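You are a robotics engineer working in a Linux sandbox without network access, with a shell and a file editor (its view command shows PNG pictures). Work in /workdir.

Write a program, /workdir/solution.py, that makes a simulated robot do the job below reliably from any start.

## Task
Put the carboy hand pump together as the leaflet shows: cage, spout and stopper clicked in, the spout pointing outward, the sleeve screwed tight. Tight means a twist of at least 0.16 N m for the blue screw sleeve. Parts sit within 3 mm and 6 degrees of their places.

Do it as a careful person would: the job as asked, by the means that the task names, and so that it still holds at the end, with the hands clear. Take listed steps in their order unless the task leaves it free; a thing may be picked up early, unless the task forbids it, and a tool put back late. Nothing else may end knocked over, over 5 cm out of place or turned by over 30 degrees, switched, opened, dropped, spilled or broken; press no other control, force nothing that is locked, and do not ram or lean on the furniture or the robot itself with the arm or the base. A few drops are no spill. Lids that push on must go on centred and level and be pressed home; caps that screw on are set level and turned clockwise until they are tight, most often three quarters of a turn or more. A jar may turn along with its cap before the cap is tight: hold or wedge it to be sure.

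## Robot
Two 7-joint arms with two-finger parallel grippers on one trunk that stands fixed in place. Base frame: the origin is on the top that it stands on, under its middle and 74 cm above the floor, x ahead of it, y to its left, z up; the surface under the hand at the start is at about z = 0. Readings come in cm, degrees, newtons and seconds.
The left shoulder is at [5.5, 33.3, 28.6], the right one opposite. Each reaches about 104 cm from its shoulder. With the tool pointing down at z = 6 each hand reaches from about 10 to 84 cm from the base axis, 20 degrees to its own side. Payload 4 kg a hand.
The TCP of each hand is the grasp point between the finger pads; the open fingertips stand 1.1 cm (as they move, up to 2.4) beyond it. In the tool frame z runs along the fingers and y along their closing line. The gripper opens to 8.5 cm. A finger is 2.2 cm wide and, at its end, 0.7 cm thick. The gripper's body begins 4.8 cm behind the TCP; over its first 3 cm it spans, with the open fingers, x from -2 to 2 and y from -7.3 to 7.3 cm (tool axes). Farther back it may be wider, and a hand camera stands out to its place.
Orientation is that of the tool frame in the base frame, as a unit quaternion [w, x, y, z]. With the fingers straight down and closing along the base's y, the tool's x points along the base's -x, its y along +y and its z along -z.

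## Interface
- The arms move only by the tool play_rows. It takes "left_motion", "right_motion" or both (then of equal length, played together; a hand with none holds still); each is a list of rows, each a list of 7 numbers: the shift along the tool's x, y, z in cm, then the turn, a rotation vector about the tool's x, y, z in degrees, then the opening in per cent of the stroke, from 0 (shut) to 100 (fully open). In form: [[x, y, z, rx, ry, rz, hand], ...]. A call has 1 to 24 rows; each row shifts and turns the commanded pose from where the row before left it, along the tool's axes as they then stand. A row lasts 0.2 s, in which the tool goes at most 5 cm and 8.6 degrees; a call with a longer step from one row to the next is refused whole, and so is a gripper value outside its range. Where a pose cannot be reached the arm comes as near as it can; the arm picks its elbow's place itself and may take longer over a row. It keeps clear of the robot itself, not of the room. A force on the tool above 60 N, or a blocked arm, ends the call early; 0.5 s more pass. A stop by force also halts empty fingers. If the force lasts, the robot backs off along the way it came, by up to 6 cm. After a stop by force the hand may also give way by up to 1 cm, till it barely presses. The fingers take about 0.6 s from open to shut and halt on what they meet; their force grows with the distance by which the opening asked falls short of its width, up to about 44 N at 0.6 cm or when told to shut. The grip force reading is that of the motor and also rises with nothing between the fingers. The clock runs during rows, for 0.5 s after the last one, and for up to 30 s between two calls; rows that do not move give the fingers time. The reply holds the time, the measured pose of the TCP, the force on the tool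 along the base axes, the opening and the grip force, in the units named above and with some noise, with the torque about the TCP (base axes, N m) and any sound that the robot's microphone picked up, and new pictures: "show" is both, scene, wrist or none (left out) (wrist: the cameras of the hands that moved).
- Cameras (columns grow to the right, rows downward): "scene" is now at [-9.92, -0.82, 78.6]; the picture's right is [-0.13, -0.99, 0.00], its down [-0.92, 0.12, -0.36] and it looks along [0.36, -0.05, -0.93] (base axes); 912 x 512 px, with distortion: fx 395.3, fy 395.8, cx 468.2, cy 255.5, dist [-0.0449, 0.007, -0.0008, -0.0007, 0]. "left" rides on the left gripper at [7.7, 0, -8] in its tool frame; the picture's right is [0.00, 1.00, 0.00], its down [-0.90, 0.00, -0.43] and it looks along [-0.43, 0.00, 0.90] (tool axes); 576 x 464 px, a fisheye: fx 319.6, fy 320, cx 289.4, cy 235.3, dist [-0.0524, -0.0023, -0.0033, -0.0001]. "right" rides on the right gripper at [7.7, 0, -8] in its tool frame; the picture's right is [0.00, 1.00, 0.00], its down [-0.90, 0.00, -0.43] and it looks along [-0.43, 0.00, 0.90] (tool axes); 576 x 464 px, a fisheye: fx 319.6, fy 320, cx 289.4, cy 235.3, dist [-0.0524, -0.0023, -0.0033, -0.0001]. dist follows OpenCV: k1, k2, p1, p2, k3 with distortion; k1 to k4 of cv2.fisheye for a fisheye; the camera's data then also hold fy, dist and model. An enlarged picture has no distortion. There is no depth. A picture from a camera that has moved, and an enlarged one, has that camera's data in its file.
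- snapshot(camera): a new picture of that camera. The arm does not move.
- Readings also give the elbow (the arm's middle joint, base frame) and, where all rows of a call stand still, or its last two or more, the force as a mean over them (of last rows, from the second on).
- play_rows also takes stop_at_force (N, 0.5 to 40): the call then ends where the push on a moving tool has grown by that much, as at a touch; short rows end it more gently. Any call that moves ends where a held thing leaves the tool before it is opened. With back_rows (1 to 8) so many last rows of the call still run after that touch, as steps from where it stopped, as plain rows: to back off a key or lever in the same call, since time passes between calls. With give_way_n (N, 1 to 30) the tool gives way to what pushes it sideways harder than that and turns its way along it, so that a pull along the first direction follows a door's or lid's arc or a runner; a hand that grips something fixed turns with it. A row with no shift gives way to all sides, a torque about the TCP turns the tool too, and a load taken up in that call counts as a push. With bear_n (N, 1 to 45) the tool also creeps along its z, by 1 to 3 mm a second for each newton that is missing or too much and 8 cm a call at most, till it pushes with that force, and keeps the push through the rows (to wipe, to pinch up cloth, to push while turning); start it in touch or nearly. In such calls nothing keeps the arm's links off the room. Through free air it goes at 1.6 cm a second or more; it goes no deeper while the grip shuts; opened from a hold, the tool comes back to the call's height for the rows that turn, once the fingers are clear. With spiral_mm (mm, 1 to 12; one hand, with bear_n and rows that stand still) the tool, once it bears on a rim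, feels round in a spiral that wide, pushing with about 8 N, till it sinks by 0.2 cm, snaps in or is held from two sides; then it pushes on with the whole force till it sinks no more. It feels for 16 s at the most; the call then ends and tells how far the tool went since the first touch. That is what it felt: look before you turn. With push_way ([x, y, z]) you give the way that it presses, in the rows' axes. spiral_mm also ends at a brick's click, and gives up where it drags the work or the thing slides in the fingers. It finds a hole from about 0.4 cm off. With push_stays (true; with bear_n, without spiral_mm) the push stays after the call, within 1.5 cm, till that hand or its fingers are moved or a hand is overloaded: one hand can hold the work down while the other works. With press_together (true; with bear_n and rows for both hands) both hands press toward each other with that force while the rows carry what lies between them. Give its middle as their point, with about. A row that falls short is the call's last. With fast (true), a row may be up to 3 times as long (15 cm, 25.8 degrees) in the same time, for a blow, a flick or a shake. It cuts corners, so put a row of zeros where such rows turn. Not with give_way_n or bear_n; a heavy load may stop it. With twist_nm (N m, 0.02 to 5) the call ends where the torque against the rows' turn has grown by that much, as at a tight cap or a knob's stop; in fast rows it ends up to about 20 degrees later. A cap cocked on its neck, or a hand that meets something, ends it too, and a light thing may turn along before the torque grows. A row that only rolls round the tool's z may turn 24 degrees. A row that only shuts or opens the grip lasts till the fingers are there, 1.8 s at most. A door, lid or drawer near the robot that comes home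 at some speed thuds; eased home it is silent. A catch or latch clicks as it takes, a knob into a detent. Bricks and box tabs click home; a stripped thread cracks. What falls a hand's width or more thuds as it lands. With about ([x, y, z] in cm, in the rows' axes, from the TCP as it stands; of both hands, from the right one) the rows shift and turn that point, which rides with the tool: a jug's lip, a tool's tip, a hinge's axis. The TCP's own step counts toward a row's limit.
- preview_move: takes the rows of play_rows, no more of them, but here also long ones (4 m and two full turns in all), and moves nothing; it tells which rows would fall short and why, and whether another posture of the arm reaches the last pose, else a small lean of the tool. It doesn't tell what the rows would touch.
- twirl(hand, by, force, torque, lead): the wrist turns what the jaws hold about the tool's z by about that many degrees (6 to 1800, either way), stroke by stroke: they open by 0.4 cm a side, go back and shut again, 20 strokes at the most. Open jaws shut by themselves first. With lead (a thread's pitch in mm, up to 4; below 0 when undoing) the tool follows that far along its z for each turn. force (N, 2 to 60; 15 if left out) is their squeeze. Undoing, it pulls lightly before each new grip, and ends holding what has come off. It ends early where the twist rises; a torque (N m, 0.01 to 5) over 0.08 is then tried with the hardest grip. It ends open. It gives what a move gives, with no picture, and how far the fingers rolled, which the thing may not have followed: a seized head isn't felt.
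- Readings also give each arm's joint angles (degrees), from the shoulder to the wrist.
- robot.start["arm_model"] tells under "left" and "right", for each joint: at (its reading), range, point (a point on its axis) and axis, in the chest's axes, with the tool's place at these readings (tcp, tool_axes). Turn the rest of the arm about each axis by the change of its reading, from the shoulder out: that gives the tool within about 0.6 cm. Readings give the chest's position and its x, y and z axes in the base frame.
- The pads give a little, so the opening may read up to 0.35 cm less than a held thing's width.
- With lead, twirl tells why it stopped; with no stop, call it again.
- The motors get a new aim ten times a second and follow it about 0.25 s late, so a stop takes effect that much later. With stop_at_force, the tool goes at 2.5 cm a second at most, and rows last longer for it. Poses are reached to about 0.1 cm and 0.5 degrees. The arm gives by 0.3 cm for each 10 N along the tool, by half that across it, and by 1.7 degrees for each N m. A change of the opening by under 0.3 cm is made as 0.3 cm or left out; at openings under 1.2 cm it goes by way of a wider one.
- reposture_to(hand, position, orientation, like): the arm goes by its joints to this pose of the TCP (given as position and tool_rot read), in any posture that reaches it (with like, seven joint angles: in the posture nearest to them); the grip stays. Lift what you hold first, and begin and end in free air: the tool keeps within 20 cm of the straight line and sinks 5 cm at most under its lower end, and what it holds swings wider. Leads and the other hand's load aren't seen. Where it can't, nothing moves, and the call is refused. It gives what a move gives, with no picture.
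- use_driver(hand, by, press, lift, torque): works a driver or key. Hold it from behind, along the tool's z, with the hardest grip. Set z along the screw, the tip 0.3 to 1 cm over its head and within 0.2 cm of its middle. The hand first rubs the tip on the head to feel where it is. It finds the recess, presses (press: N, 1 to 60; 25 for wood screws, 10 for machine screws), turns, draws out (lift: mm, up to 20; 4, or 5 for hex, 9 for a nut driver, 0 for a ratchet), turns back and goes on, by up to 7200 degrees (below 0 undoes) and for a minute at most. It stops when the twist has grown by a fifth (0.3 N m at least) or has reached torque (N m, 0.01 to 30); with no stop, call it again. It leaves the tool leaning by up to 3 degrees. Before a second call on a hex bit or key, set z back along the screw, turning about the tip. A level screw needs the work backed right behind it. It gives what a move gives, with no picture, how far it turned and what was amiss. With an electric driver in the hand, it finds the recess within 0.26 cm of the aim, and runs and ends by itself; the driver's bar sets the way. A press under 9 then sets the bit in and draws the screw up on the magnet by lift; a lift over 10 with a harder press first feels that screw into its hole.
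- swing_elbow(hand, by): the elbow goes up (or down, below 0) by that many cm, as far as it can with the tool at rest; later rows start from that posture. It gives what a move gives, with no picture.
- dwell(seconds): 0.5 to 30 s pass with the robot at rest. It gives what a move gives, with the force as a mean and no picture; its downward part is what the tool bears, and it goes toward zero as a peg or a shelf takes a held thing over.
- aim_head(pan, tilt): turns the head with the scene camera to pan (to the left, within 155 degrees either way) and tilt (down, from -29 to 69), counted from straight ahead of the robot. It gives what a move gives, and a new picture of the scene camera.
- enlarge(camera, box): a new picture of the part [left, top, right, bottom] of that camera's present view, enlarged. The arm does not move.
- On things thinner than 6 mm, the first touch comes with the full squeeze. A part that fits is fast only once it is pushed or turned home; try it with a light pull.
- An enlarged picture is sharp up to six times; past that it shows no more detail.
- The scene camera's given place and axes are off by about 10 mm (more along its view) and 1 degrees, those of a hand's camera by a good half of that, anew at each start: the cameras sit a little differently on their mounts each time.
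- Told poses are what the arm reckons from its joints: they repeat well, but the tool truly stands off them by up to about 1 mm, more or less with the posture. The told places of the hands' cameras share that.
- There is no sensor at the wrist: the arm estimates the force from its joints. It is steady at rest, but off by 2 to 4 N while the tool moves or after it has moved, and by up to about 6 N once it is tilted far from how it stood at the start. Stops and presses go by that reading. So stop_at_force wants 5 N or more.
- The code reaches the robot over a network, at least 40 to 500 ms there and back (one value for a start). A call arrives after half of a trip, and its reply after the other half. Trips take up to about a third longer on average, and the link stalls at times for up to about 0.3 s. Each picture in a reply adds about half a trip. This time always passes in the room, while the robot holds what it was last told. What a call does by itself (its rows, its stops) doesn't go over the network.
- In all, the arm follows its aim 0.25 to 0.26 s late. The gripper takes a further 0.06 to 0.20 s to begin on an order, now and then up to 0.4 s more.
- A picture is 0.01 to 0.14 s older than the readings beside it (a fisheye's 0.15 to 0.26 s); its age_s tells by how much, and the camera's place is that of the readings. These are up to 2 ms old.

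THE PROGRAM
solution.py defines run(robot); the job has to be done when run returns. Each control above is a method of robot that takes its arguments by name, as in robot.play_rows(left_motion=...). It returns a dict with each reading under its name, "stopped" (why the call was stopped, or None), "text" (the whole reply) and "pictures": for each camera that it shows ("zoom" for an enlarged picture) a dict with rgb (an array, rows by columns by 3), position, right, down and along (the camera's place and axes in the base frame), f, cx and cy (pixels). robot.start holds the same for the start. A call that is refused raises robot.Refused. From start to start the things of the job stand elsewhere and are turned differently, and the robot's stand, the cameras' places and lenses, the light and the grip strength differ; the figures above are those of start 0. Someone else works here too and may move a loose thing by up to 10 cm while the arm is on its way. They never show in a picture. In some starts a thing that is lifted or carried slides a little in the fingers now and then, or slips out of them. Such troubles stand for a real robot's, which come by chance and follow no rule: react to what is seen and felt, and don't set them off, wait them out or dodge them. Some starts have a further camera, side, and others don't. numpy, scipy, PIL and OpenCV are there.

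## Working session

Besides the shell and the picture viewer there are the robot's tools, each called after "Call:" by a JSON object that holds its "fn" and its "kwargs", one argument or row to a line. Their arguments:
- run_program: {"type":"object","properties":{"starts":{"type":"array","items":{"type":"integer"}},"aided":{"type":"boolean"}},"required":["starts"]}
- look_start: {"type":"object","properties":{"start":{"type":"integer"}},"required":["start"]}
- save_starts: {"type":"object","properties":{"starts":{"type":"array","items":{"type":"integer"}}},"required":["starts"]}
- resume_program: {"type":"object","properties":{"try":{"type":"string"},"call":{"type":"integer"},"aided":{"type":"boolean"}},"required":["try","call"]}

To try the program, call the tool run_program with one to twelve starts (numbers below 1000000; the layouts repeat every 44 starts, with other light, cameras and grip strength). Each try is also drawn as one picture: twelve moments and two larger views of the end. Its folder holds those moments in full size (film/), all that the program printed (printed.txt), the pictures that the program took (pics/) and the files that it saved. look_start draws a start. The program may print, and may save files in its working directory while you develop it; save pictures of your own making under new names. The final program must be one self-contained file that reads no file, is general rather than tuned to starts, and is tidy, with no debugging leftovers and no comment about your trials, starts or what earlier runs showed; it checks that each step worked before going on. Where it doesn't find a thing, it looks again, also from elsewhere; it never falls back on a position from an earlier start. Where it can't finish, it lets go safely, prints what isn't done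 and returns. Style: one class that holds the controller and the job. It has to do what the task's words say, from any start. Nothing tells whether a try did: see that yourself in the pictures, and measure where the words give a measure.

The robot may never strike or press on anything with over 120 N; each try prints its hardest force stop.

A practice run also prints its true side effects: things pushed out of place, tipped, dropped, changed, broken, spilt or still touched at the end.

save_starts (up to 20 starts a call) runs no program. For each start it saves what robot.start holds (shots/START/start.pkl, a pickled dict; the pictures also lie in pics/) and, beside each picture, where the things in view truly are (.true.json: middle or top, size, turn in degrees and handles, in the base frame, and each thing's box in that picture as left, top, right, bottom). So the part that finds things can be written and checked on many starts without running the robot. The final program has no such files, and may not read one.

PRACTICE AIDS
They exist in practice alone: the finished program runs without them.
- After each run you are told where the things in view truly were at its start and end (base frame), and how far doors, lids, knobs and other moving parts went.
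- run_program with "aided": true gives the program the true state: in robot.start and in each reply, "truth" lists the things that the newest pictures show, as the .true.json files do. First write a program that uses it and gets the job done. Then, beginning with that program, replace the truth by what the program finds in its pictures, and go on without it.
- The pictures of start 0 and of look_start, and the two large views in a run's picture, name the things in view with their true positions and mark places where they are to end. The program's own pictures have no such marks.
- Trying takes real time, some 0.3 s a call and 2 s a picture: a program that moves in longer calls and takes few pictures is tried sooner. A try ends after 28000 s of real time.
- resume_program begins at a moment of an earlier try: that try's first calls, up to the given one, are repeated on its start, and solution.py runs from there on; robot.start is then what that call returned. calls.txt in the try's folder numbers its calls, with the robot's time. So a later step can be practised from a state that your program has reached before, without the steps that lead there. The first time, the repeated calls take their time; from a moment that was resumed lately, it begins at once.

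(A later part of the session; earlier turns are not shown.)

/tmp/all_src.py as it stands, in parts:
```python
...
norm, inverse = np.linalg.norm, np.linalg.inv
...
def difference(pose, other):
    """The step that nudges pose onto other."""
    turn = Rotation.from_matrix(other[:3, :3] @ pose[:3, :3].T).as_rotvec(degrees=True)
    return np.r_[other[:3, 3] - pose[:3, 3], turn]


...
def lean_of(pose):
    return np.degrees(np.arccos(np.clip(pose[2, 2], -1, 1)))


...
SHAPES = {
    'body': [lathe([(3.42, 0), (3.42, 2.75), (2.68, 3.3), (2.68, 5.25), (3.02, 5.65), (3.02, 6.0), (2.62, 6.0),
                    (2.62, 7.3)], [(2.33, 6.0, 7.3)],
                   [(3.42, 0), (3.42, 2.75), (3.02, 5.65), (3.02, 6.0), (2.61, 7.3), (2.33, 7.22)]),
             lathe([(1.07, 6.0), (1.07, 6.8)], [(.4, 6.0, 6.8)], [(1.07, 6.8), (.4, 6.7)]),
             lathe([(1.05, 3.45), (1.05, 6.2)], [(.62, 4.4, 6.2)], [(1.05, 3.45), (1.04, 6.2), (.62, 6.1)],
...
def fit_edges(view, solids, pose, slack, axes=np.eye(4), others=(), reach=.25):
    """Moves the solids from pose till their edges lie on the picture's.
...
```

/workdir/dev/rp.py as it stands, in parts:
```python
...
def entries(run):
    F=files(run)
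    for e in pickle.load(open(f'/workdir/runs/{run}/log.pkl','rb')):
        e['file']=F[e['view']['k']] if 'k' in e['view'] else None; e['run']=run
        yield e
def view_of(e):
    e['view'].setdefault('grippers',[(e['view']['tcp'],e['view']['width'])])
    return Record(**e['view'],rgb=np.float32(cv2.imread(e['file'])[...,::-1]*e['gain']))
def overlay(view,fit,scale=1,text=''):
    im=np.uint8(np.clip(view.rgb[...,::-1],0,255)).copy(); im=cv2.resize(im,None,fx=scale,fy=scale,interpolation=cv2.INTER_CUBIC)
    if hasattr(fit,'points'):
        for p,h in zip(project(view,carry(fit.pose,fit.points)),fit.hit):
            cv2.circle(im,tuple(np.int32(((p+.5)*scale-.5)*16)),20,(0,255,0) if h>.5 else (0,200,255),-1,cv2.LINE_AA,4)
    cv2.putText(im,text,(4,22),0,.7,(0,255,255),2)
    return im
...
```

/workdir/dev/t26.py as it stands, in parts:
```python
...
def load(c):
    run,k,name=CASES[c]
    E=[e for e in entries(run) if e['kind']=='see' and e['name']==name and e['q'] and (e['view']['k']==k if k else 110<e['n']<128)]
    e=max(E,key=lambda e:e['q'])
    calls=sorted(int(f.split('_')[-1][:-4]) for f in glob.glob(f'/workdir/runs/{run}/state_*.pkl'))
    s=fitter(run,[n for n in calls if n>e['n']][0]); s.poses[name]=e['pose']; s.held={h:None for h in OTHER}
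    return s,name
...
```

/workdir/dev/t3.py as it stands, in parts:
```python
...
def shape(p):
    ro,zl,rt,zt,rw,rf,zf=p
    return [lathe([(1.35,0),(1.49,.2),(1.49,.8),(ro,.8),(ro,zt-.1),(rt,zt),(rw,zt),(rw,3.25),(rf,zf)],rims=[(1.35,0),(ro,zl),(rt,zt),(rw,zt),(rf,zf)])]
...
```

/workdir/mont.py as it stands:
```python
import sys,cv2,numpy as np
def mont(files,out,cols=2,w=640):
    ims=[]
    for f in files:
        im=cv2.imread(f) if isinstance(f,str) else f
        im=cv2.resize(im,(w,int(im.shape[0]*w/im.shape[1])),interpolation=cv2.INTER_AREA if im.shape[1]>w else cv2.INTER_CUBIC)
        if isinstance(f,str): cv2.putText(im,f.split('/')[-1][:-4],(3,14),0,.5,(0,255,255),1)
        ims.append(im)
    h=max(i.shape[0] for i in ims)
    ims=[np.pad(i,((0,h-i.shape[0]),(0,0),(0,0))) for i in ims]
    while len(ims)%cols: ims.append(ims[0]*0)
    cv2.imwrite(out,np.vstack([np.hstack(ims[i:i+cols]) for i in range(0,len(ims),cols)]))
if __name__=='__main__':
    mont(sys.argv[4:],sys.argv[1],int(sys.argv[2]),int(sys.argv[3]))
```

View /tmp/m.png

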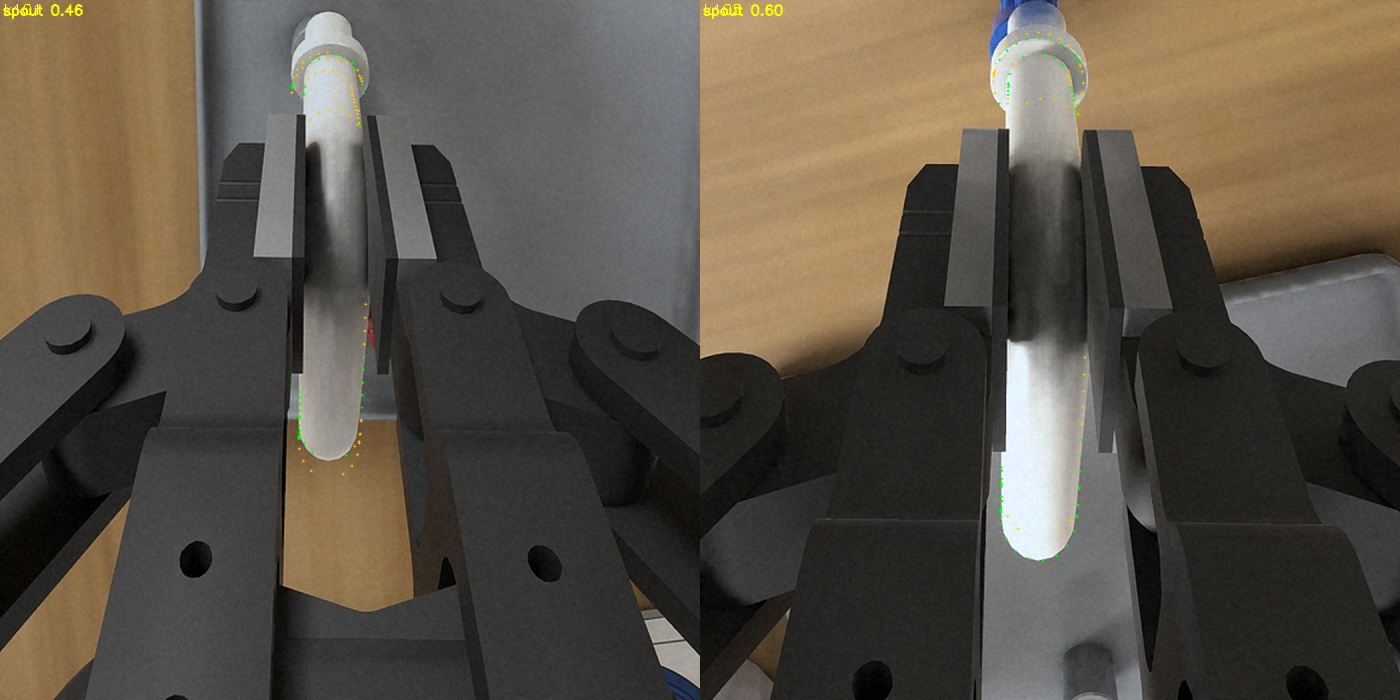

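```bash
cd /workdir && cat dev/rp.py; grep -h "held#.* spout" runs/03[012]_*/log.txt | sed 's/array//g; s/  */ /g; s/\[ /[/g' | cut -c1-130 | awk 'NR<=90'
```

```text
import pickle,sys,numpy as np,cv2,glob,json,os
sys.path.insert(0,'/workdir')
from mont import mont
np.set_printoptions(precision=2,suppress=True,linewidth=200)
open('/tmp/all_src.py','w').write(_src:=''.join(open(f).read() for f in sorted(glob.glob('/workdir/src/*.py'))))
exec(compile(_src,'/tmp/all_src.py','exec'))
def files(run):
    F=sorted(glob.glob(f'/workdir/runs/{run}/pics/*.png'),key=lambda f:int(os.path.basename(f).split('_')[0]))
    first=os.path.basename(F[0]).split('_')[0]
    resumed='RESUME=None' not in open(f'/workdir/runs/{run}/solution.py').read() and first!='000' and not os.path.exists(f'/workdir/runs/{run}/nofirst')
    return [f for f in F if not os.path.basename(f).startswith(first if resumed or run=='019_start2' else '000')]
def entries(run):
    F=files(run)
    for e in pickle.load(open(f'/workdir/runs/{run}/log.pkl','rb')):
        e['file']=F[e['view']['k']] if 'k' in e['view'] else None; e['run']=run
        yield e
def view_of(e):
    e['view'].setdefault('grippers',[(e['view']['tcp'],e['view']['width'])])
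    return Record(**e['view'],rgb=np.float32(cv2.imread(e['file'])[...,::-1]*e['gain']))
def overlay(view,fit,scale=1,text=''):
    im=np.uint8(np.clip(view.rgb[...,::-1],0,255)).copy(); im=cv2.resize(im,None,fx=scale,fy=scale,interpolation=cv2.INTER_CUBIC)
    if hasattr(fit,'points'):
        for p,h in zip(project(view,carry(fit.pose,fit.points)),fit.hit):
            cv2.circle(im,tuple(np.int32(((p+.5)*scale-.5)*16)),20,(0,255,0) if h>.5 else (0,200,255),-1,cv2.LINE_AA,4)
    cv2.putText(im,text,(4,22),0,.7,(0,255,255),2)
    return im
def solids_of(e):
    return SHAPES[e['name']]+([s for n,T in e['fitted'].items() for s in placed(T,SHAPES[n])] if e['name']=='body' else [])
def others_of(e):
    return [s for l in e['held'].values() if l and l[0]!=e['name'] for s in placed(l[1],SHAPES[l[0]])]
def stub(e):
    s=PumpFitter.__new__(PumpFitter); s.fitted=e['fitted']; s.stand=e.get('stand'); s.trays=[]; s.calibrated={'left','right'}
    s.poses={}; s.screens=lambda name,eye,place:others_of(e)+(s.fixtures() if name in('spout','stopper') else []); return s
_H={'valve':2,'cage':2.6,'bellows':4.6,'top':3.7,'sleeve':5.3,'stopper':2}
def error(name,pose,T):
    if name in _H:
        c=[0,0,_H[name]/2]; return np.r_[carry(pose,c)-carry(T,c),abs(lean_of(pose)-lean_of(T))]
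    return difference(T,pose)[[0,1,2,5]]
def snap_from(png,gain=None):
    j=json.load(open(png[:-3]+'json')); rgb=cv2.imread(png)[...,::-1]
    told=shift(*j['position']); told[:3,:3]=Rotation.from_matrix(np.transpose([j[k] for k in('right','down','along')])).as_matrix()
    M=shift(7.7,0,-8); M[:3,:3]=Rotation.from_matrix(np.transpose([[0,1,0],[-.9,0,-.43],[-.43,0,.9]])).as_matrix()
    v=Record(rgb=np.float32(rgb*white_balance(rgb)),tcp=told@inverse(M),width=8.5,told=told,eye=told,focal=np.array([j['f'],j.get('fy',j['f'])]),centre=np.array([j['cx'],j['cy']]),dist=j.get('dist'))
    v.grippers=[(v.tcp,8.5)]
    lit = cv2.erode(np.uint8(cv2.blur(v.rgb.max(2), (5, 5)) > 14), np.ones((7, 7), np.uint8))
    v.valid=np.float32(lit*~finger_mask(v)); v.maps=colour_maps(v); return v
def fitter(run,call=None):
    F=sorted(glob.glob(f'/workdir/runs/{run}/state_*.pkl'),key=lambda f:int(f.split('_')[-1][:-4]))
    st=pickle.load(open(f'/workdir/runs/{run}/state_{call}.pkl' if call else F[-1],'rb'))
    R=Record(start=pickle.load(open('/workdir/shots/0/start.pkl','rb')))
    s=PumpFitter(R); st.pop('rest',0); vars(s).update(st); s.setbacks=0
    for h in OTHER: s.state[h+'_joint angles']=s.rest(h)
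    return s
[430] held#105 spout w 1.19 (([0.01, 0.03, -0.04, -0.02, 0.12, -0.06]), 'q 0.93', 'err [0.15 0.04 0.1 -0.42]')
[446] held#109 spout w 1.19 (([-0.45, -0.06, 1.47, -0.22, -0.14, 0.22]), 'q 0.56', 'err [0.01 -0.07 -1.52 -0.78]')
[375] held#92 spout w 1.19 (([0.01, -0.03, -0.02, 0.32, -0.1 , -0.23]), 'q 0.67', 'err [0.07 -0.01 -0.02 -1.04]')
[392] held#96 spout w 1.19 (([-0.37, 0.06, 1.21, 0.25, -0.2 , -0.47]), 'q 0.65', 'err [0.1 -0.05 -1.28 -0.5 ]')
[400] held#98 spout w 1.19 (([-0.03, -0.01, -0.02, 0.09, -0.17, -0.17]), 'q 0.60', 'err [0.05 -0.03 -1.13 -0.21]')
[383] held#93 spout w 1.21 (([0.19, -0. , 0.01, 0.03, -0.57, -0.04]), 'q 0.74', 'err [-0.19 -0.01 0.02 0.29]')
[400] held#97 spout w 1.21 (([0.01, -0.01, 0.02, 0.01, -1.35, 0.03]), 'q 0.66', 'err [0.04 0.28 0.11 0.39]')
[369] held#95 spout w 1.21 (([-0.08, -0.02, -0.02, 0.12, -0.1 , -0.13]), 'q 0.87', 'err [0.1 0.04 0.23 0.09]')
[386] held#99 spout w 1.21 (([0.11, -0.03, 0. , 0.03, -0.01, -0.17]), 'q 0.79', 'err [0.05 0.04 0.5 0.12]')
[395] held#101 spout w 1.21 (([0.05, -0.01, 0.01, 0.11, -0.1 , -0.06]), 'q 0.85', 'err [-0.01 0.2 0.55 0.27]')
[387] held#101 spout w 1.2 (([0.04, 0.01, -0. , -0.06, 0.08, 0. ]), 'q 0.87', 'err [0. 0.01 0.03 0.75]')
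[404] held#105 spout w 1.2 (([-0.01, -0.07, 0.56, 0.22, -0.81, -0.02]), 'q 0.64', 'err [-0.11 0.11 -0.35 0.3 ]')
[390] held#105 spout w 1.19 (([-0.03, 0.04, 0. , 0.12, -0.04, -0.09]), 'q 0.63', 'err [0.04 0.02 -0.01 -2.48]')
[406] held#109 spout w 1.19 (([-0.47, 0.05, 1.44, 0.09, 0.14, -0.09]), 'q 0.47', 'err [0. -0.18 -1.44 -2. ]')
[366] held#95 spout w 1.21 (([-0. , 0. , 0. , 0.06, -0.22, -0.04]), 'q 0.76', 'err [0. -0. -0.05 0.59]')
[382] held#99 spout w 1.21 (([-0.2 , -0.05, 0.89, -0.21, -0.69, 0.13]), 'q 0.48', 'err [0.01 -0.03 -0.95 -0.09]')
[390] held#101 spout w 1.21 (([-0.08, 0.01, -0.02, -0.18, -0.58, 0.11]), 'q 0.47', 'err [-0.08 -0. -0.86 0.11]')
[398] held#103 spout w 1.21 None
[409] held#104 spout w 1.2 (([-0. , -0.06, -0.01, -0.13, 0.09, 0.03]), 'q 0.68', 'err [0.04 -0.03 0.05 -0.42]')
[426] held#108 spout w 1.2 (([0.31, -0.02, 0.02, 0.33, -0.5 , -0.08]), 'q 0.63', 'err [0.16 0.16 0.08 0.18]')
[367] held#95 spout w 1.19 None
[384] held#99 spout w 1.19 (([0.33, 0.09, -0.73, 0.46, -0.21, 0.07]), 'q 0.75', 'err [0.04 0.14 1. 0.08]')
[395] held#111 spout w 1.19 (([0.01, 0.02, -0.17, 0.22, -0.15, -0.07]), 'q 0.70', 'err [0.01 -0.03 0.07 0.01]')
[412] held#115 spout w 1.19 (([0.03, -0.02, 0.02, -0.06, 0.14, -0.01]), 'q 0.72', 'err [0.06 0. 0.15 -0.81]')
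[441] held#110 spout w 1.22 None
[459] held#114 spout w 1.22 None
[446] held#114 spout w 1.19 (([-0.02, 0. , -0.02, -0.02, 0.2 , 0.03]), 'q 0.88', 'err [-0.06 -0.09 0.02 -0.25]')
[464] held#118 spout w 1.19 (([0.01, -0.01, -0.02, -0.01, 0.26, -0.02]), 'q 0.93', 'err [-0.04 -0.06 0.02 0.61]')
[841] held#239 spout w 1.19 (([-0.02, 0.07, -0.03, 0.2 , -0.15, 0.03]), 'q 0.81', 'err [0.13 -0.01 -0.02 -0.33]')
[907] held#277 spout w 1.19 (([0.03, -0.01, -0.02, -0.03, -0. , -0.09]), 'q 0.77', 'err [1.01 4. 1.45 0.04]')
[914] held#278 spout w 1.19 (([0.01, 0.02, -0.03, -0.03, 0.05, -0.06]), 'q 0.85', 'err [0.07 -0.07 -0.07 -0.17]')
[930] held#281 spout w 1.19 (([-0.09, 0.04, 0.01, 0.05, -0.23, 0.09]), 'q 0.79', 'err [-0.14 -0.26 0.6 -0.46]')
[945] held#285 spout w 1.19 (([0.06, -0.04, 0.18, 0.13, -0.96, -0.08]), 'q 0.61', 'err [0.02 0. -0.18 -0.27]')
[544] held#113 spout w 1.2 (([-0.04, 0.01, -0. , 0. , 0.02, 0. ]), 'q 0.70', 'err [0.11 0.05 -0.03 0.19]')
[589] held#136 spout w 1.2 (([0.03, 0.01, -0.05, -0.14, -0.23, 0.2 ]), 'q 0.73', 'err [2.41 -3.39 1.72 11.95]')
[595] held#137 spout w 1.2 (([0.04, 0.04, -0.02, 0.07, 0.18, -0.04]), 'q 0.82', 'err [0.01 4.2 1.45 -0.1 ]')
[609] held#140 spout w 1.2 (([0. , 0.04, 0.01, -0.03, -0.05, 0.07]), 'q 0.74', 'err [-0.06 4.13 1.38 0.09]')
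[617] held#141 spout w 1.2 (([-0. , -0.03, -0.04, 0.05, 0. , 0.09]), 'q 0.80', 'err [0.01 0.07 0.02 0.06]')
[670] held#166 spout w 1.2 (([-0.11, 0.03, -0.01, 0.29, -0.3 , -0.09]), 'q 0.75', 'err [0.05 -0.07 0.01 0.5 ]')
[686] held#170 spout w 1.2 (([0.21, -0.01, -0.26, -0.08, -0.23, -0. ]), 'q 0.73', 'err [-0.1 0.01 0.34 0.48]')
[581] held#140 spout w 1.21 (([-0.07, 0.02, 0.02, 0.27, -0.21, -0.11]), 'q 0.73', 'err [0.1 0.02 -0.05 -0.92]')
[622] held#159 spout w 1.17 (([0.17, 0.03, -0.02, -0.1 , 0.38, 0.78]), 'q 0.66', 'err [1.34 -3.71 1.78 12.44]')
[630] held#160 spout w 1.17 (([0.06, -0.02, -0.04, -0.12, 0.02, 0.55]), 'q 0.82', 'err [-0.03 4.02 1.67 0.44]')
[644] held#163 spout w 1.21 (([-0.04, 0.05, -0.06, 0.08, -0.09, 0.17]), 'q 0.77', 'err [0.1 4.11 1.47 -0.01]')
[650] held#164 spout w 1.21 (([0.02, -0.06, -0.02, 0.1 , -0.36, -0.01]), 'q 0.81', 'err [0.03 -0.16 -0. -0.01]')
[704] held#193 spout w 1.21 (([0.04, -0.01, -0.02, -0.54, 0.22, 1.14]), 'q 0.70', 'err [0.4 -0.01 0.73 0.64]')
[719] held#197 spout w 1.21 (([0.01, 0.02, -0.02, -0.13, 0.26, 0.29]), 'q 0.91', 'err [0.05 0.02 0.08 0.43]')
[723] held#236 spout w 1.2 (([-0.16, -0.03, 0.62, -0.34, -0.19, 0.53]), 'q 0.54', 'err [0.03 -0.05 -0.65 -1.26]')
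[1127] held#465 spout w 1.2 (([-0.01, 0.01, -0.03, 0.01, -0.04, 0.12]), 'q 0.70', 'err [-2.28 1.37 3.97 -9.09]')
[1132] held#466 spout w 1.2 (([-0. , -0.01, -0.04, 0.2 , -0.25, 0.1 ]), 'q 0.84', 'err [-0.03 0.11 0.01 0.24]')
[1151] held#469 spout w 1.2 (([-0.11, -0.03, 0.47, -0.26, -0.29, 0.42]), 'q 0.62', 'err [0.04 -0.03 -0.46 -1.79]')
[1168] held#473 spout w 1.2 (([-0.11, -0.01, -0.05, 0.08, -0.14, 0.11]), 'q 0.71', 'err [0.03 -0.09 -0.38 -1.45]')
[509] held#159 spout w 1.19 (([-0.1 , 0.02, -0.02, 0.1 , -0.14, 0.02]), 'q 0.72', 'err [0.07 0.06 -0.05 -0.76]')
[549] held#178 spout w 1.19 (([0.02, 0.04, -0.19, -0.15, -0.15, 0.48]), 'q 0.82', 'err [0.03 -3.78 4.23 -1.64]')
[554] held#179 spout w 1.19 (([-0.01, -0.03, -0.01, -0.07, -0.15, 0.17]), 'q 0.85', 'err [-0.04 4.05 1.49 0.66]')
[568] held#182 spout w 1.19 (([0.03, 0.06, -0.07, 0.05, -0.02, 0.31]), 'q 0.62', 'err [0.03 4.17 1.46 -0.14]')
[574] held#183 spout w 1.19 (([-0.01, -0.02, -0.03, -0. , 0.04, 0.15]), 'q 0.82', 'err [-0.02 -0.03 0.02 0.02]')
[644] held#214 spout w 1.19 (([0.05, -0.04, -0.01, 0.23, -0.23, -0.45]), 'q 0.90', 'err [0.49 -0.01 0.76 -0.42]')
[660] held#218 spout w 1.19 (([-0.02, -0.04, -0.03, -0.05, 0.02, 0.02]), 'q 0.90', 'err [0.05 0.02 0.01 0.13]')
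[636] held#169 spout w 1.19 (([-0.07, 0.01, -0.03, 0.08, -0.15, -0.01]), 'q 0.87', 'err [0.09 0.01 0.02 -0.44]')
[686] held#193 spout w 1.19 (([0.28, -0.08, 0.03, -0.1 , 0.21, -0.34]), 'q 0.49', 'err [-1.07 3.86 1.77 -1.59]')
[692] held#194 spout w 1.19 (([-0.07, 0.03, 0.14, 0.23, 0.22, -0.3 ]), 'q 0.56', 'err [3.43 -2.03 1.57 -2.25]')
[706] held#197 spout w 1.19 (([-0.06, -0.07, -0.04, -0.13, 0.05, -0.06]), 'q 0.66', 'err [3.65 -1.97 1.38 -0.05]')
[715] held#198 spout w 1.19 None
[736] held#201 spout w 1.19 (([-0.15, 0.01, -0.04, 0.02, -0.3 , -0.09]), 'q 0.85', 'err [0.11 0.02 -0.01 -0.27]')
[740] held#202 spout w 1.19 (([0.02, -0.03, -0.01, -0.03, -0.24, -0.1 ]), 'q 0.88', 'err [0.07 -0.02 0.02 -0.23]')
[810] held#231 spout w 1.19 (([0. , -0.01, -0.03, 0.05, -0.29, -0.09]), 'q 0.87', 'err [0.02 -0.03 0.01 -0.42]')
[827] held#235 spout w 1.19 (([0.34, -0.05, 0.01, 0.08, -0.26, -0.12]), 'q 0.81', 'err [-0.06 0.35 0.3 -0.16]')
[435] held#127 spout w 1.2 (([-0.09, -0.01, -0.02, 0.1 , 0.1 , 0.21]), 'q 0.75', 'err [0.07 0.04 0.03 0.62]')
[478] held#148 spout w 1.2 (([-0.01, 0.04, -0.04, 0.07, 0.04, -0.08]), 'q 0.88', 'err [-4.16 0.14 1.7 -13.4 ]')
[484] held#149 spout w 1.2 (([-0.05, -0. , -0.06, 0.03, -0.03, -0.11]), 'q 0.91', 'err [3.6 -2.05 1.4 -0.03]')
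[499] held#152 spout w 1.2 (([-0.01, -0.02, -0.05, -0.09, -0.15, -0.14]), 'q 0.77', 'err [3.6 -1.98 1.44 -0.18]')
[506] held#153 spout w 1.2 (([0. , 0.01, -0.05, -0.06, -0.21, -0.16]), 'q 0.70', 'err [0.04 -0.03 0.01 -0.17]')
[522] held#156 spout w 1.2 (([-0.02, 0.02, -0.01, 0.4 , 0.05, -0.06]), 'q 0.80', 'err [0.06 0.02 0.04 0.22]')
[541] held#160 spout w 1.2 (([0.06, -0.02, 0.02, 0.12, -0.2 , -0.02]), 'q 0.72', 'err [-0.01 0.05 0.1 0.14]')
[456] held#113 spout w 1.18 (([0.08, -0.02, 0.01, 0.07, -0.19, -0.01]), 'q 0.72', 'err [0. -0.05 0.02 0.26]')
[564] held#166 spout w 1.15 (([0.38, 0.04, -0.02, 0.03, 0.7 , 0.58]), 'q 0.68', 'err [0.05 -4.02 1.78 12.03]')
[569] held#167 spout w 1.15 (([0.12, -0.04, -0.06, -0.18, 0.25, 0.68]), 'q 0.74', 'err [0.06 4.1 1.7 1.23]')
[583] held#170 spout w 1.18 (([-0.01, 0.04, -0.05, -0.07, -0.12, 0.33]), 'q 0.79', 'err [0.06 4.11 1.41 -0.28]')
[592] held#171 spout w 1.18 (([0.01, -0.01, -0.04, -0.06, -0.03, 0.22]), 'q 0.85', 'err [-0.01 -0.02 0.02 -0. ]')
[620] held#174 spout w 1.18 None
[638] held#178 spout w 1.18 (([0.1 , 0.01, -0.19, 0.08, 0.11, -0. ]), 'q 0.72', 'err [0.03 -0.01 0.27 -0.34]')
[588] held#154 spout w 1.2 (([-0.09, 0. , -0.06, -0.09, -0.42, 0.05]), 'q 0.87', 'err [0.13 -0. -0.07 0.26]')
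[637] held#175 spout w 1.2 (([-0.01, -0.02, -0.03, -0.22, -0.28, -0.22]), 'q 0.81', 'err [-2.42 -3.16 1.4 -0.01]')
[642] held#176 spout w 1.2 (([0. , -0. , -0.04, -0.13, -0.27, -0.18]), 'q 0.84', 'err [0.02 -3.96 1.38 -0.59]')
[661] held#179 spout w 1.2 (([-0.01, -0.04, -0. , -0.09, -0.01, -0.02]), 'q 0.65', 'err [0.05 -4.14 1.38 -0.23]')
[670] held#180 spout w 1.2 (([0.06, 0.06, -0.07, -0.04, 0.06, -0.13]), 'q 0.79', 'err [0.07 0.01 -0.08 -0.58]')
[686] held#183 spout w 1.2 (([-0.09, 0. , -0.05, -0.22, -0.31, 0.26]), 'q 0.85', 'err [0.12 0.09 -0.04 0.16]')
[703] held#187 spout w 1.2 (([0.03, 0. , -0. , -0.02, -0.28, -0.01]), 'q 0.86', 'err [0.02 0.07 0.01 0.73]')
[539] held#143 spout w 1.2 (([-0.13, -0.02, -0.02, 0.17, -0.29, -0.02]), 'q 0.81', 'err [0.13 -0.08 -0.03 0.07]')
```

```bash
cd /workdir && grep -n "^def " src/c_geom.py src/d_arm.py src/a_head.py; sed -n '/^def fit_edges/,/^def best_fit/p' src/c_geom.py
```

```text
src/c_geom.py:1:def fingertip(width):
src/c_geom.py:6:def gripper_boxes(width):
src/c_geom.py:17:def circle(radius, z, count):
src/c_geom.py:24:def skin(solids, spacing=.5):
src/c_geom.py:34:def contours(solids, eye, spacing):
src/c_geom.py:60:def behind_solids(points, eye, solids):
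src/c_geom.py:78:def behind_boxes(points, eye, low, high):
src/c_geom.py:86:def project(view, points, eye=None):
src/c_geom.py:98:def on_level(view, pixel, height):
src/c_geom.py:111:def silhouette(view, solids, shrink):
src/c_geom.py:131:def sample(image, pixels):
src/c_geom.py:139:def white_balance(rgb):
src/c_geom.py:150:def colour_maps(view, shrink=1):
src/c_geom.py:164:def in_sight(view, points):
src/c_geom.py:174:def fit_edges(view, solids, pose, slack, axes=np.eye(4), others=(), reach=.25):
src/c_geom.py:217:def best_fit(fits):
src/c_geom.py:221:def adjust_mount(fits, pose):
src/c_geom.py:239:def box_corners(low, high):
src/c_geom.py:243:def finger_mask(view, shrink=1):
src/c_geom.py:254:def match_colour(view, maps, solids, pose, reach):
src/c_geom.py:278:def colour_share(view, name, pose, others):
src/c_geom.py:287:def grounded(name, turn):
src/c_geom.py:294:def resting_poses(name):
src/c_geom.py:306:def from_above(views, images, height):
src/c_geom.py:316:def match_outline(layers, yaws):
src/c_geom.py:331:def grid(xs, ys, zs=0):
src/c_geom.py:335:def frame_points(half_x, half_y, z=0, spacing=.5):
src/c_geom.py:341:def spheres(points, radius):
src/d_arm.py:1:def unfold_arm(model, chest):
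src/d_arm.py:14:def forward(arm, joints):
src/d_arm.py:24:def zyz(matrix, sign):
src/d_arm.py:31:def postures(arm, poses):
src/d_arm.py:63:def joint_distance(first, second):
src/d_arm.py:67:def explore(arm, start, goal, hints, free):
src/d_arm.py:91:def limb(start, end, radius):
src/d_arm.py:95:def arm_spheres(arm, tcp, elbow):
src/d_arm.py:102:def gripper_spheres(tcp, width):
src/d_arm.py:111:def sphere_gap(some, others):
src/d_arm.py:116:def gripper_gap(tcp, width, obstacles, floor):
src/d_arm.py:128:def raised(pose, height):
src/d_arm.py:135:def twins(name, pose):
src/d_arm.py:140:def downward(pose):
src/d_arm.py:145:def grip_at(pose, width, drawback=0., roll=0):
src/d_arm.py:150:def lengthwise_grips(middle, width, depth, drawback):
src/d_arm.py:156:def lying_stopper_grips():
src/d_arm.py:169:def waist_grips(axis, width, heights, drawback):
src/d_arm.py:177:def moving_grips(name):
src/d_arm.py:190:def grips(name, fitting=True):
src/d_arm.py:206:def landings(name, pose):
src/d_arm.py:216:def can_land(name, landing, grip):
src/d_arm.py:222:def presses(name):
src/d_arm.py:229:def steadying(name):
src/a_head.py:19:def spin(x=0., y=0., z=0.):
src/a_head.py:26:def shift(x=0., y=0., z=0.):
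src/a_head.py:32:def carry(pose, points):
src/a_head.py:36:def nudge(pose, step):
src/a_head.py:42:def turned_about(pose, point, x=0., y=0., z=0.):
src/a_head.py:48:def difference(pose, other):
src/a_head.py:54:def tool(heading, pitch=0.):
src/a_head.py:59:def yaw_of(pose):
src/a_head.py:63:def lean_of(pose):
src/a_head.py:67:def standing(pose):
src/a_head.py:72:def wrap(angle):
src/a_head.py:76:def ramp(value, low, high):
src/a_head.py:80:def lathe(outline, bores=(), rims=None, pose=np.eye(4), bend=False):
src/a_head.py:86:def tube(radius, line):
src/a_head.py:93:def placed(pose, solids):
def fit_edges(view, solids, pose, slack, axes=np.eye(4), others=(), reach=.25):
    """Moves the solids from pose till their edges lie on the picture's.

    slack tells how far they may go along and about the given axes; others are solids that may hide them.
    """
    image = cv2.GaussianBlur(np.sqrt(view.rgb + 8), (0, 0), 1.1)
    eye, start, turn = view.eye[:3, 3], pose, np.kron(np.eye(2), axes[:3, :3])
    stiffness = turn @ np.diag(1 / np.square(slack)) @ turn.T
    pixel = norm(pose[:3, 3] - eye) / view.focal[0]
    spacing = .06 * np.sqrt(sum(np.ptp(solid.outline[:, 1]) + solid.outline[:, 0].max() for solid in solids))
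    for window in np.geomspace(reach, max(.035, 1.5 * pixel), 4):
        points, tangents = contours(solids, carry(inverse(pose), eye), spacing)
        seen = in_sight(view, carry(pose, points))
        seen[seen] = ~behind_solids(carry(pose, points[seen]), eye, placed(pose, solids) + list(others))
        points, tangents = points[seen], tangents[seen]
        if len(points) < 15:
            return Record(pose=pose, quality=0., score=0.)
        offsets = np.linspace(-2.5, 2.5, 2 * int(2.5 * window / pixel) + 3) * window / pixel
        middles = (offsets[1:] + offsets[:-1]) / 2
        for _ in range(5):
            world = carry(pose, points)
            pixels = project(view, world)
            along = project(view, carry(pose, points + .01 * tangents)) - pixels
            along /= norm(along, axis=1, keepdims=True) + 1e-9
            across = along[:, ::-1] * [1, -1]
            line = np.clip(pixels[:, None] + offsets[:, None] * across[:, None], 0, np.array(image.shape[1::-1]) - 1)
            slope = norm(np.diff(sample(image, line), axis=1), axis=2) / (offsets[1] - offsets[0])
            power = np.maximum(slope - np.median(slope, axis=1, keepdims=True), 0) ** 2
            power *= np.exp(-.5 * (middles * pixel / window) ** 2)
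            miss = power @ middles / (power.sum(1) + 1e-9)
            strength = power.max(1) / (power.max(1) + .06 ** 2)
            weight = strength / (1 + (miss * pixel / window) ** 2) * (40 / len(points)) / (window / pixel) ** 2
            rates = np.stack([((project(view, carry(nudge(pose, .01 * unit), points)) - pixels) * across).sum(1) / .01
                              for unit in np.eye(6)], 1)
            pose = nudge(pose, np.linalg.solve(rates.T * weight @ rates + stiffness,
                                               rates.T * weight @ miss + stiffness @ difference(pose, start)))
    hit = strength * ramp(abs(miss) * pixel / window, 1.2, .6)
    shape = silhouette(view, placed(pose, solids), 1)
    trust = np.where(sample(shape, pixels[:, None] + across[:, None] * [[-3], [3]]).min(1) < .25, 1, .2)
    return Record(pose=pose, quality=np.average(hit, weights=trust), score=(hit - .5 * trust).sum() * spacing,
                  view=view, points=points, pixels=pixels + miss[:, None] * across, across=across, hit=hit)


def best_fit(fits):
```

```bash
cd /workdir/dev && cat > t30.py <<'EOF'
from rp import *
import itertools
runs=sorted(os.path.basename(r) for r in glob.glob('/workdir/runs/0[23][0-9]_*') if os.path.exists(r+'/pics') and os.path.exists(r+'/log.pkl') and r.split('/')[-1]>='027')
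E=[]
for run in runs:
    try:
        for e in entries(run):
            if e['kind']=='held' and e['name']=='spout' and lean_of(e['prior'])<10: E.append(e)
    except Exception as x: print(run,x)
pickle.dump(E,open('/tmp/held_spout.pkl','wb'))
print(len(E))
for i,e in enumerate(E):
    I=inverse(e['view']['tcp']); g=inverse(e['prior'])@e['view']['tcp']
    d=difference(e['prior'],e['pose'])
    if abs(d[2])>.3 or not e['q']: print(i,e['run'],e['view']['k'],g[:3,3],np.round(g[:3,0],2),'dz',round(d[2],2),e['q'] and round(e['q'],2),None if e['truth'] is None else ('true dz',np.round(e['truth'][2,3]-e['prior'][2,3],2)))
EOF
python3 t30.py
```

```text
171
3 027_start10 101 [0.01 0.01 6.91] [-0.97  0.    0.26] dz 0.0 None ('true dz', np.float64(-0.07))
10 027_start14 116 [ 0.22 -0.02  6.8 ] [-0.97  0.    0.26] dz 0.0 None ('true dz', np.float64(-0.17))
28 028_start15 111 [0.11 0.   6.84] [-0.97  0.    0.26] dz 0.71 0.78 ('true dz', np.float64(0.04))
35 028_start17 182 [ 0.08 -0.02  6.86] [-0.97  0.    0.26] dz -0.33 0.74 ('true dz', np.float64(-0.3))
47 029_start13 228 [1.   0.05 6.49] [-0.87  0.    0.5 ] dz 1.09 0.57 ('true dz', np.float64(0.02))
51 029_start15 128 [0.06 0.03 6.82] [-0.97 -0.    0.26] dz 0.5 0.83 ('true dz', np.float64(-0.0))
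58 029_start20 229 [ 0.11 -0.    6.9 ] [-0.97 -0.01  0.26] dz 0.0 None ('true dz', np.float64(-0.16))
80 030_start0 109 [ 0.09 -0.06  6.81] [-0.97  0.    0.26] dz -1.53 0.56 ('true dz', np.float64(-0.01))
82 030_start1 96 [0.08 0.   6.78] [-0.97  0.    0.26] dz -1.27 0.65 ('true dz', np.float64(0.02))
90 030_start14 105 [0.19 0.01 6.89] [-0.97  0.    0.25] dz -0.55 0.64 ('true dz', np.float64(-0.2))
92 030_start18 109 [ 0.13 -0.03  6.78] [-0.97 -0.    0.26] dz -1.51 0.47 ('true dz', np.float64(-0.07))
94 030_start2 99 [ 0.13 -0.04  6.86] [-0.96  0.    0.27] dz -0.91 0.48 ('true dz', np.float64(0.03))
96 030_start2 103 [0.26 0.04 7.78] [-0.96 -0.    0.29] dz 0.0 None ('true dz', np.float64(0.76))
99 030_start3 95 [ 0.1 -0.   6.8] [-0.97  0.    0.26] dz 0.0 None ('true dz', np.float64(0.05))
100 030_start3 99 [ 0.1 -0.   6.8] [-0.97  0.    0.26] dz 0.79 0.75 ('true dz', np.float64(-0.2))
103 030_start5 110 [ 0.07 -0.04  6.84] [-0.97 -0.    0.26] dz 0.0 None ('true dz', np.float64(-0.0))
104 030_start5 114 [ 0.07 -0.04  6.84] [-0.97 -0.    0.26] dz 0.0 None ('true dz', np.float64(0.02))
114 031_start13 170 [ 0.03 -0.03  6.87] [-0.97  0.01  0.26] dz 0.31 0.73 ('true dz', np.float64(-0.04))
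119 031_start21 236 [0.1  0.03 6.81] [-0.97  0.01  0.26] dz -0.64 0.54 ('true dz', np.float64(0.01))
121 031_start21 469 [0.52 0.01 6.75] [-0.97  0.    0.26] dz -0.48 0.62 ('true dz', np.float64(-0.02))
128 031_start23 198 [ 0.05 -1.9   5.05] [-0.    0.51  0.86] dz 0.0 None ('true dz', np.float64(0.06))
139 031_start25 174 [0.15 0.03 6.92] [-0.97  0.    0.26] dz 0.0 None ('true dz', np.float64(-0.02))
150 032_start29 111 [ 0.1  -0.    6.54] [-0.97 -0.    0.26] dz -0.49 0.71 None
156 032_start32 107 [0.07 0.05 6.8 ] [-0.97 -0.    0.26] dz -1.48 0.51 None
159 032_start34 101 [0.56 0.01 6.72] [-0.97 -0.    0.26] dz -2.26 0.46 None
168 032_start38 116 [-0.02 -0.05  6.87] [-0.97 -0.    0.26] dz -0.77 0.49 None
```

```bash
cd /workdir/dev && cat > t31.py <<'EOF'
from rp import *
E=pickle.load(open('/tmp/held_spout.pkl','rb'))
ims=[]
for i in map(int,sys.argv[1:]):
    e=E[i]; v=view_of(e)
    f=fit_edges(v,SHAPES['spout'],e['prior'],[1e-3]*6,reach=.05)
    im=overlay(v,f,700/v.rgb.shape[0],f"{i} {f.quality:.2f}")[:,200:500]
    cv2.putText(im,f"{i} {f.quality:.2f}",(4,22),0,.7,(0,255,255),2); ims.append(im)
cv2.imwrite('/tmp/m.png',np.hstack(ims))
EOF
python3 t31.py 159 80 92 99 103
```

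```text
(no output)
```

View /tmp/m.png

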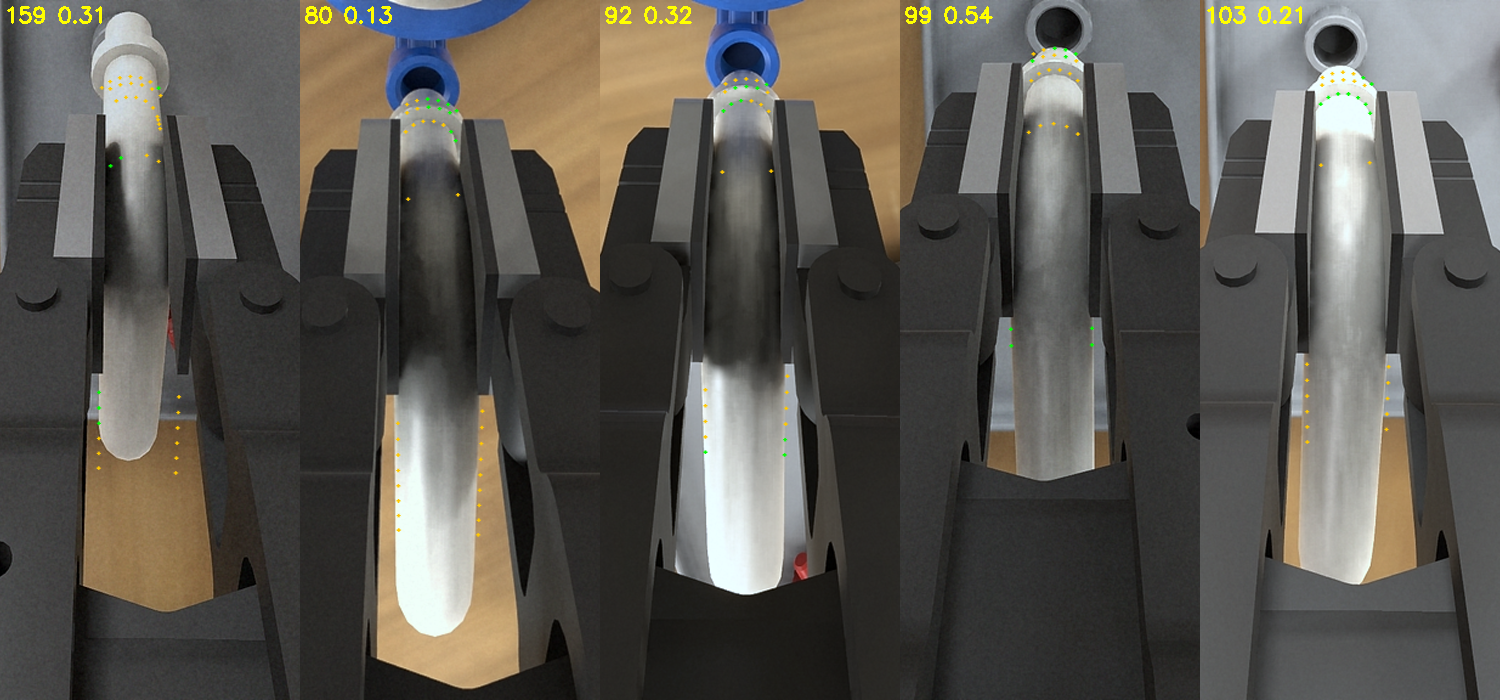

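```bash
cd /workdir; cat runs/032_start39/printed.txt | head -20; grep -n STEP runs/032_start39/log.txt | tr '\n' ' '; W=170 ./lg 032_start39 600 720 'route'
```

```text
[245] cage: the cage is not where it was
[288] cage: the cage has moved
[667] stopper: the body has moved
[707] stopper: it does not click in
[760] stopper: it does not click in
[801] stopper: it does not click in
[842] stopper: it does not click in
[896] stopper: it does not click in
[937] stopper: it does not click in
[978] stopper: it does not click in
[994] Not done: stopper.
70:[204] STEP valve 83:[230] STEP cage 90:[251] STEP cage 109:[294] STEP cage 166:[394] STEP bellows 181:[418] STEP top 196:[443] STEP sleeve 254:[573] STEP spout 279:[615] STEP stopper 309:[677] STEP stopper 329:[717] STEP stopper 353:[770] STEP stopper 373:[811] STEP stopper 393:[852] STEP stopper 418:[906] STEP stopper 438:[947] STEP stopper [601] held#220 spout w 1.2 (([0.06, -0.02, -0.02, -0.04, 0.12, -0.08]), 'q 0.87', '')
[603] glide right STOP off [-0.02 -0.04 0.19] F [-0.2 1.6 -1.2] w 1.2
[604] play_rows {'bear_n': 9, 'spiral_mm': 2} ['stopped in row 2 (right hand): it sank and bears again, or is held from two sides; the commanded pose is now t']
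[604] bear right 9 {'spiral_mm': 2} moved [-0.02 -0.05 -1.37] F [0. 2.4 0.9] other [1. -2. 3.]
[605] bear right 12 {} moved [0.03 0.03 -0.03] F [-2.5 -0.6 12.4] other [1.6 -0.9 2.5]
[606] bear right 18 {} moved [0.02 0. -0.02] F [-2.6 -0.4 16.6] other [2.2 -0.4 2.7]
[607] play_rows {'bear_n': 24} ['heard: snap']
[607] bear right 24 {} moved [-0.02 0.03 -0.09] F [-4.8 -2.7 24.5] other [2.8 0.3 2.5]
[608] glide right off [-0.02 -0.03 -0.71] F [-1.9 0.1 13.5] w 1.2
[610] glide right off [0.05 0. -0.68] F [0.7 3.8 0.] w 2.16
[614] see#221 r body 1 [48.63 8.09 0.07] yaw -122 lean 0 q 0.84 share 0.65 sc 78.6 
[615] SEAT#222 spout [-0. -0.02 0.23 -0.59 -1.66 -0.48] q 0.93 share 0.76 None
[615] STEP stopper
[624] see#223 l stopper 1 [22.59 13.38 1.21] yaw 7 lean 90 q 0.92 share 0.76 sc 6.8 
[624] see#223 l stopper 26 [22.59 13.38 1.21] yaw 8 lean 90 q 0.92 share 0.69 sc 6.8 
[624] unseen#223 stopper
[624] PLAN stopper 64 ('left', 'cost 5.3 pitch 60', ([2.23, 0. , 2.24]), None, 5) 21.1s
[624] PICK stopper left open 2.9 pitch 60 lean 30
[627] see#224 l stopper 1 [22.5 13.39 1.14] yaw 12 lean 90 q 0.94 share 0.85 sc 6.1 
[632] held#225 stopper w 1.56 (([-0.07, -0.02, -0.01, -0.03, -0.07, -0.05]), 'q 0.87', '')
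[638] see#226 l body 1 [48.63 8.08 0.07] yaw -123 lean 0 q 0.73 share 0.60 sc 42.2 
[643] see#227 r body 1 [48.52 8.05 0.04] yaw -122 lean 0 q 0.79 share 0.70 sc 53.6 
[648] see#228 l body 1 [48.62 8.13 0.04] yaw -124 lean 0 q 0.71 share 0.62 sc 32.6 
[648] see#228 l body 24 [48.63 8.11 0.01] yaw -112 lean 0 q 0.74 share 0.54 sc 36.3 
[650] held#229 stopper w 1.56 (([0. , -0.02, -0.01, -0.03, -0.07, -0.04]), 'q 0.88', '')
[652] glide left STOP off [-0.02 0. 1.24] F [0.1 -3.8 3.2] w 1.56
[653] bear left 9 {'spiral_mm': 2} moved [0.07 0.08 -0.06] F [-2. -3.1 10.7] other [-2.1 3. 4.1]
[654] glide left off [-0.01 0.02 -0.37] F [-0.2 -3.3 1.] w 1.56
[656] see#230 l body 1 [48.58 8.18 0.02] yaw -109 lean 0 q 0.75 share 0.63 sc 36.3 
[658] held#231 stopper w 1.56 (([0.01, 0. , -0. , 0. , -0.14, 0.]), 'q 0.91', '')
[660] glide left STOP off [0.05 -0.06 1.22] F [0.7 -3.3 5.] w 1.56
[661] play_rows {'bear_n': 9, 'spiral_mm': 3} ['stopped in row 2 (left hand): it sank and bears again, or is held from two sides; the commanded pose is now th']
[661] bear left 9 {'spiral_mm': 3} moved [-0.07 0.47 -0.83] F [-0.6 -2.9 4.5] other [-0.9 1.8 2.4]
[667] see#232 l body 1 [48.59 8.13 0.02] yaw -110 lean 0 q 0.68 share 0.64 sc 41.3 
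[667] see#232 l body 24 [48.6 8.11 0.] yaw -123 lean 0 q 0.78 share 0.63 sc 51.6 
[667] PRINT stopper: the body has moved
[667] SETBACK
[677] STEP stopper
[677] PLAN stopper 10 ('left', 'cost 1.3 pitch 3', ([-0.87, 0. , 4.82]), None, 5) 0.9s
[683] see#233 r body 1 [48.48 8.12 0.01] yaw -123 lean 0 q 0.81 share 0.73 sc 54.1 
[691] see#234 l body 1 [48.46 8.01 0.02] yaw -123 lean 0 q 0.81 share 0.66 sc 50.9 
[694] glide left off [0.01 -0.06 0.08] F [1.3 0. 3.] w 0.0
[695] glide left off [0.07 0.12 -0.05] F [0.9 0.7 2.4] w 0.0
[696] bear left 12 {} moved [-0.03 -0.08 -0.43] F [-1.2 2.3 12.5] other [2.1 4.3 4.2]
[697] bear left 18 {} moved [0.02 -0.02 -0.01] F [-1.7 2.3 17.6] other [2.8 4.5 5.]
[698] bear left 24 {} moved [0.04 -0.02 0.] F [-3.9 2.1 23.2] other [3.2 5. 5.3]
[699] bear left 30 {} moved [0.05 -0.03 -0.02] F [-5.7 3.1 30.3] other [3.9 5.2 5.9]
[700] bear left 36 {} moved [0.08 -0.05 -0.01] F [-6.9 3.9 37.3] other [4.3 5.4 6.3]
[701] bear left 42 {} moved [0.05 -0.03 0.] F [-6.8 3.9 40.7] other [4. 5.2 7.4]
[702] bear left 45 {} moved [0.05 -0.03 -0.01] F [-6.7 4.1 43.9] other [4.5 5.1 7.4]
[703] glide left off [-0.06 0.05 -1.32] F [-1.6 0.7 20.1] w 0.0
[704] glide left off [-0.22 0.17 -1.] F [1.1 -0.3 0.6] w 0.0
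[707] PRINT stopper: it does not click in
[707] SETBACK
[717] STEP stopper
```

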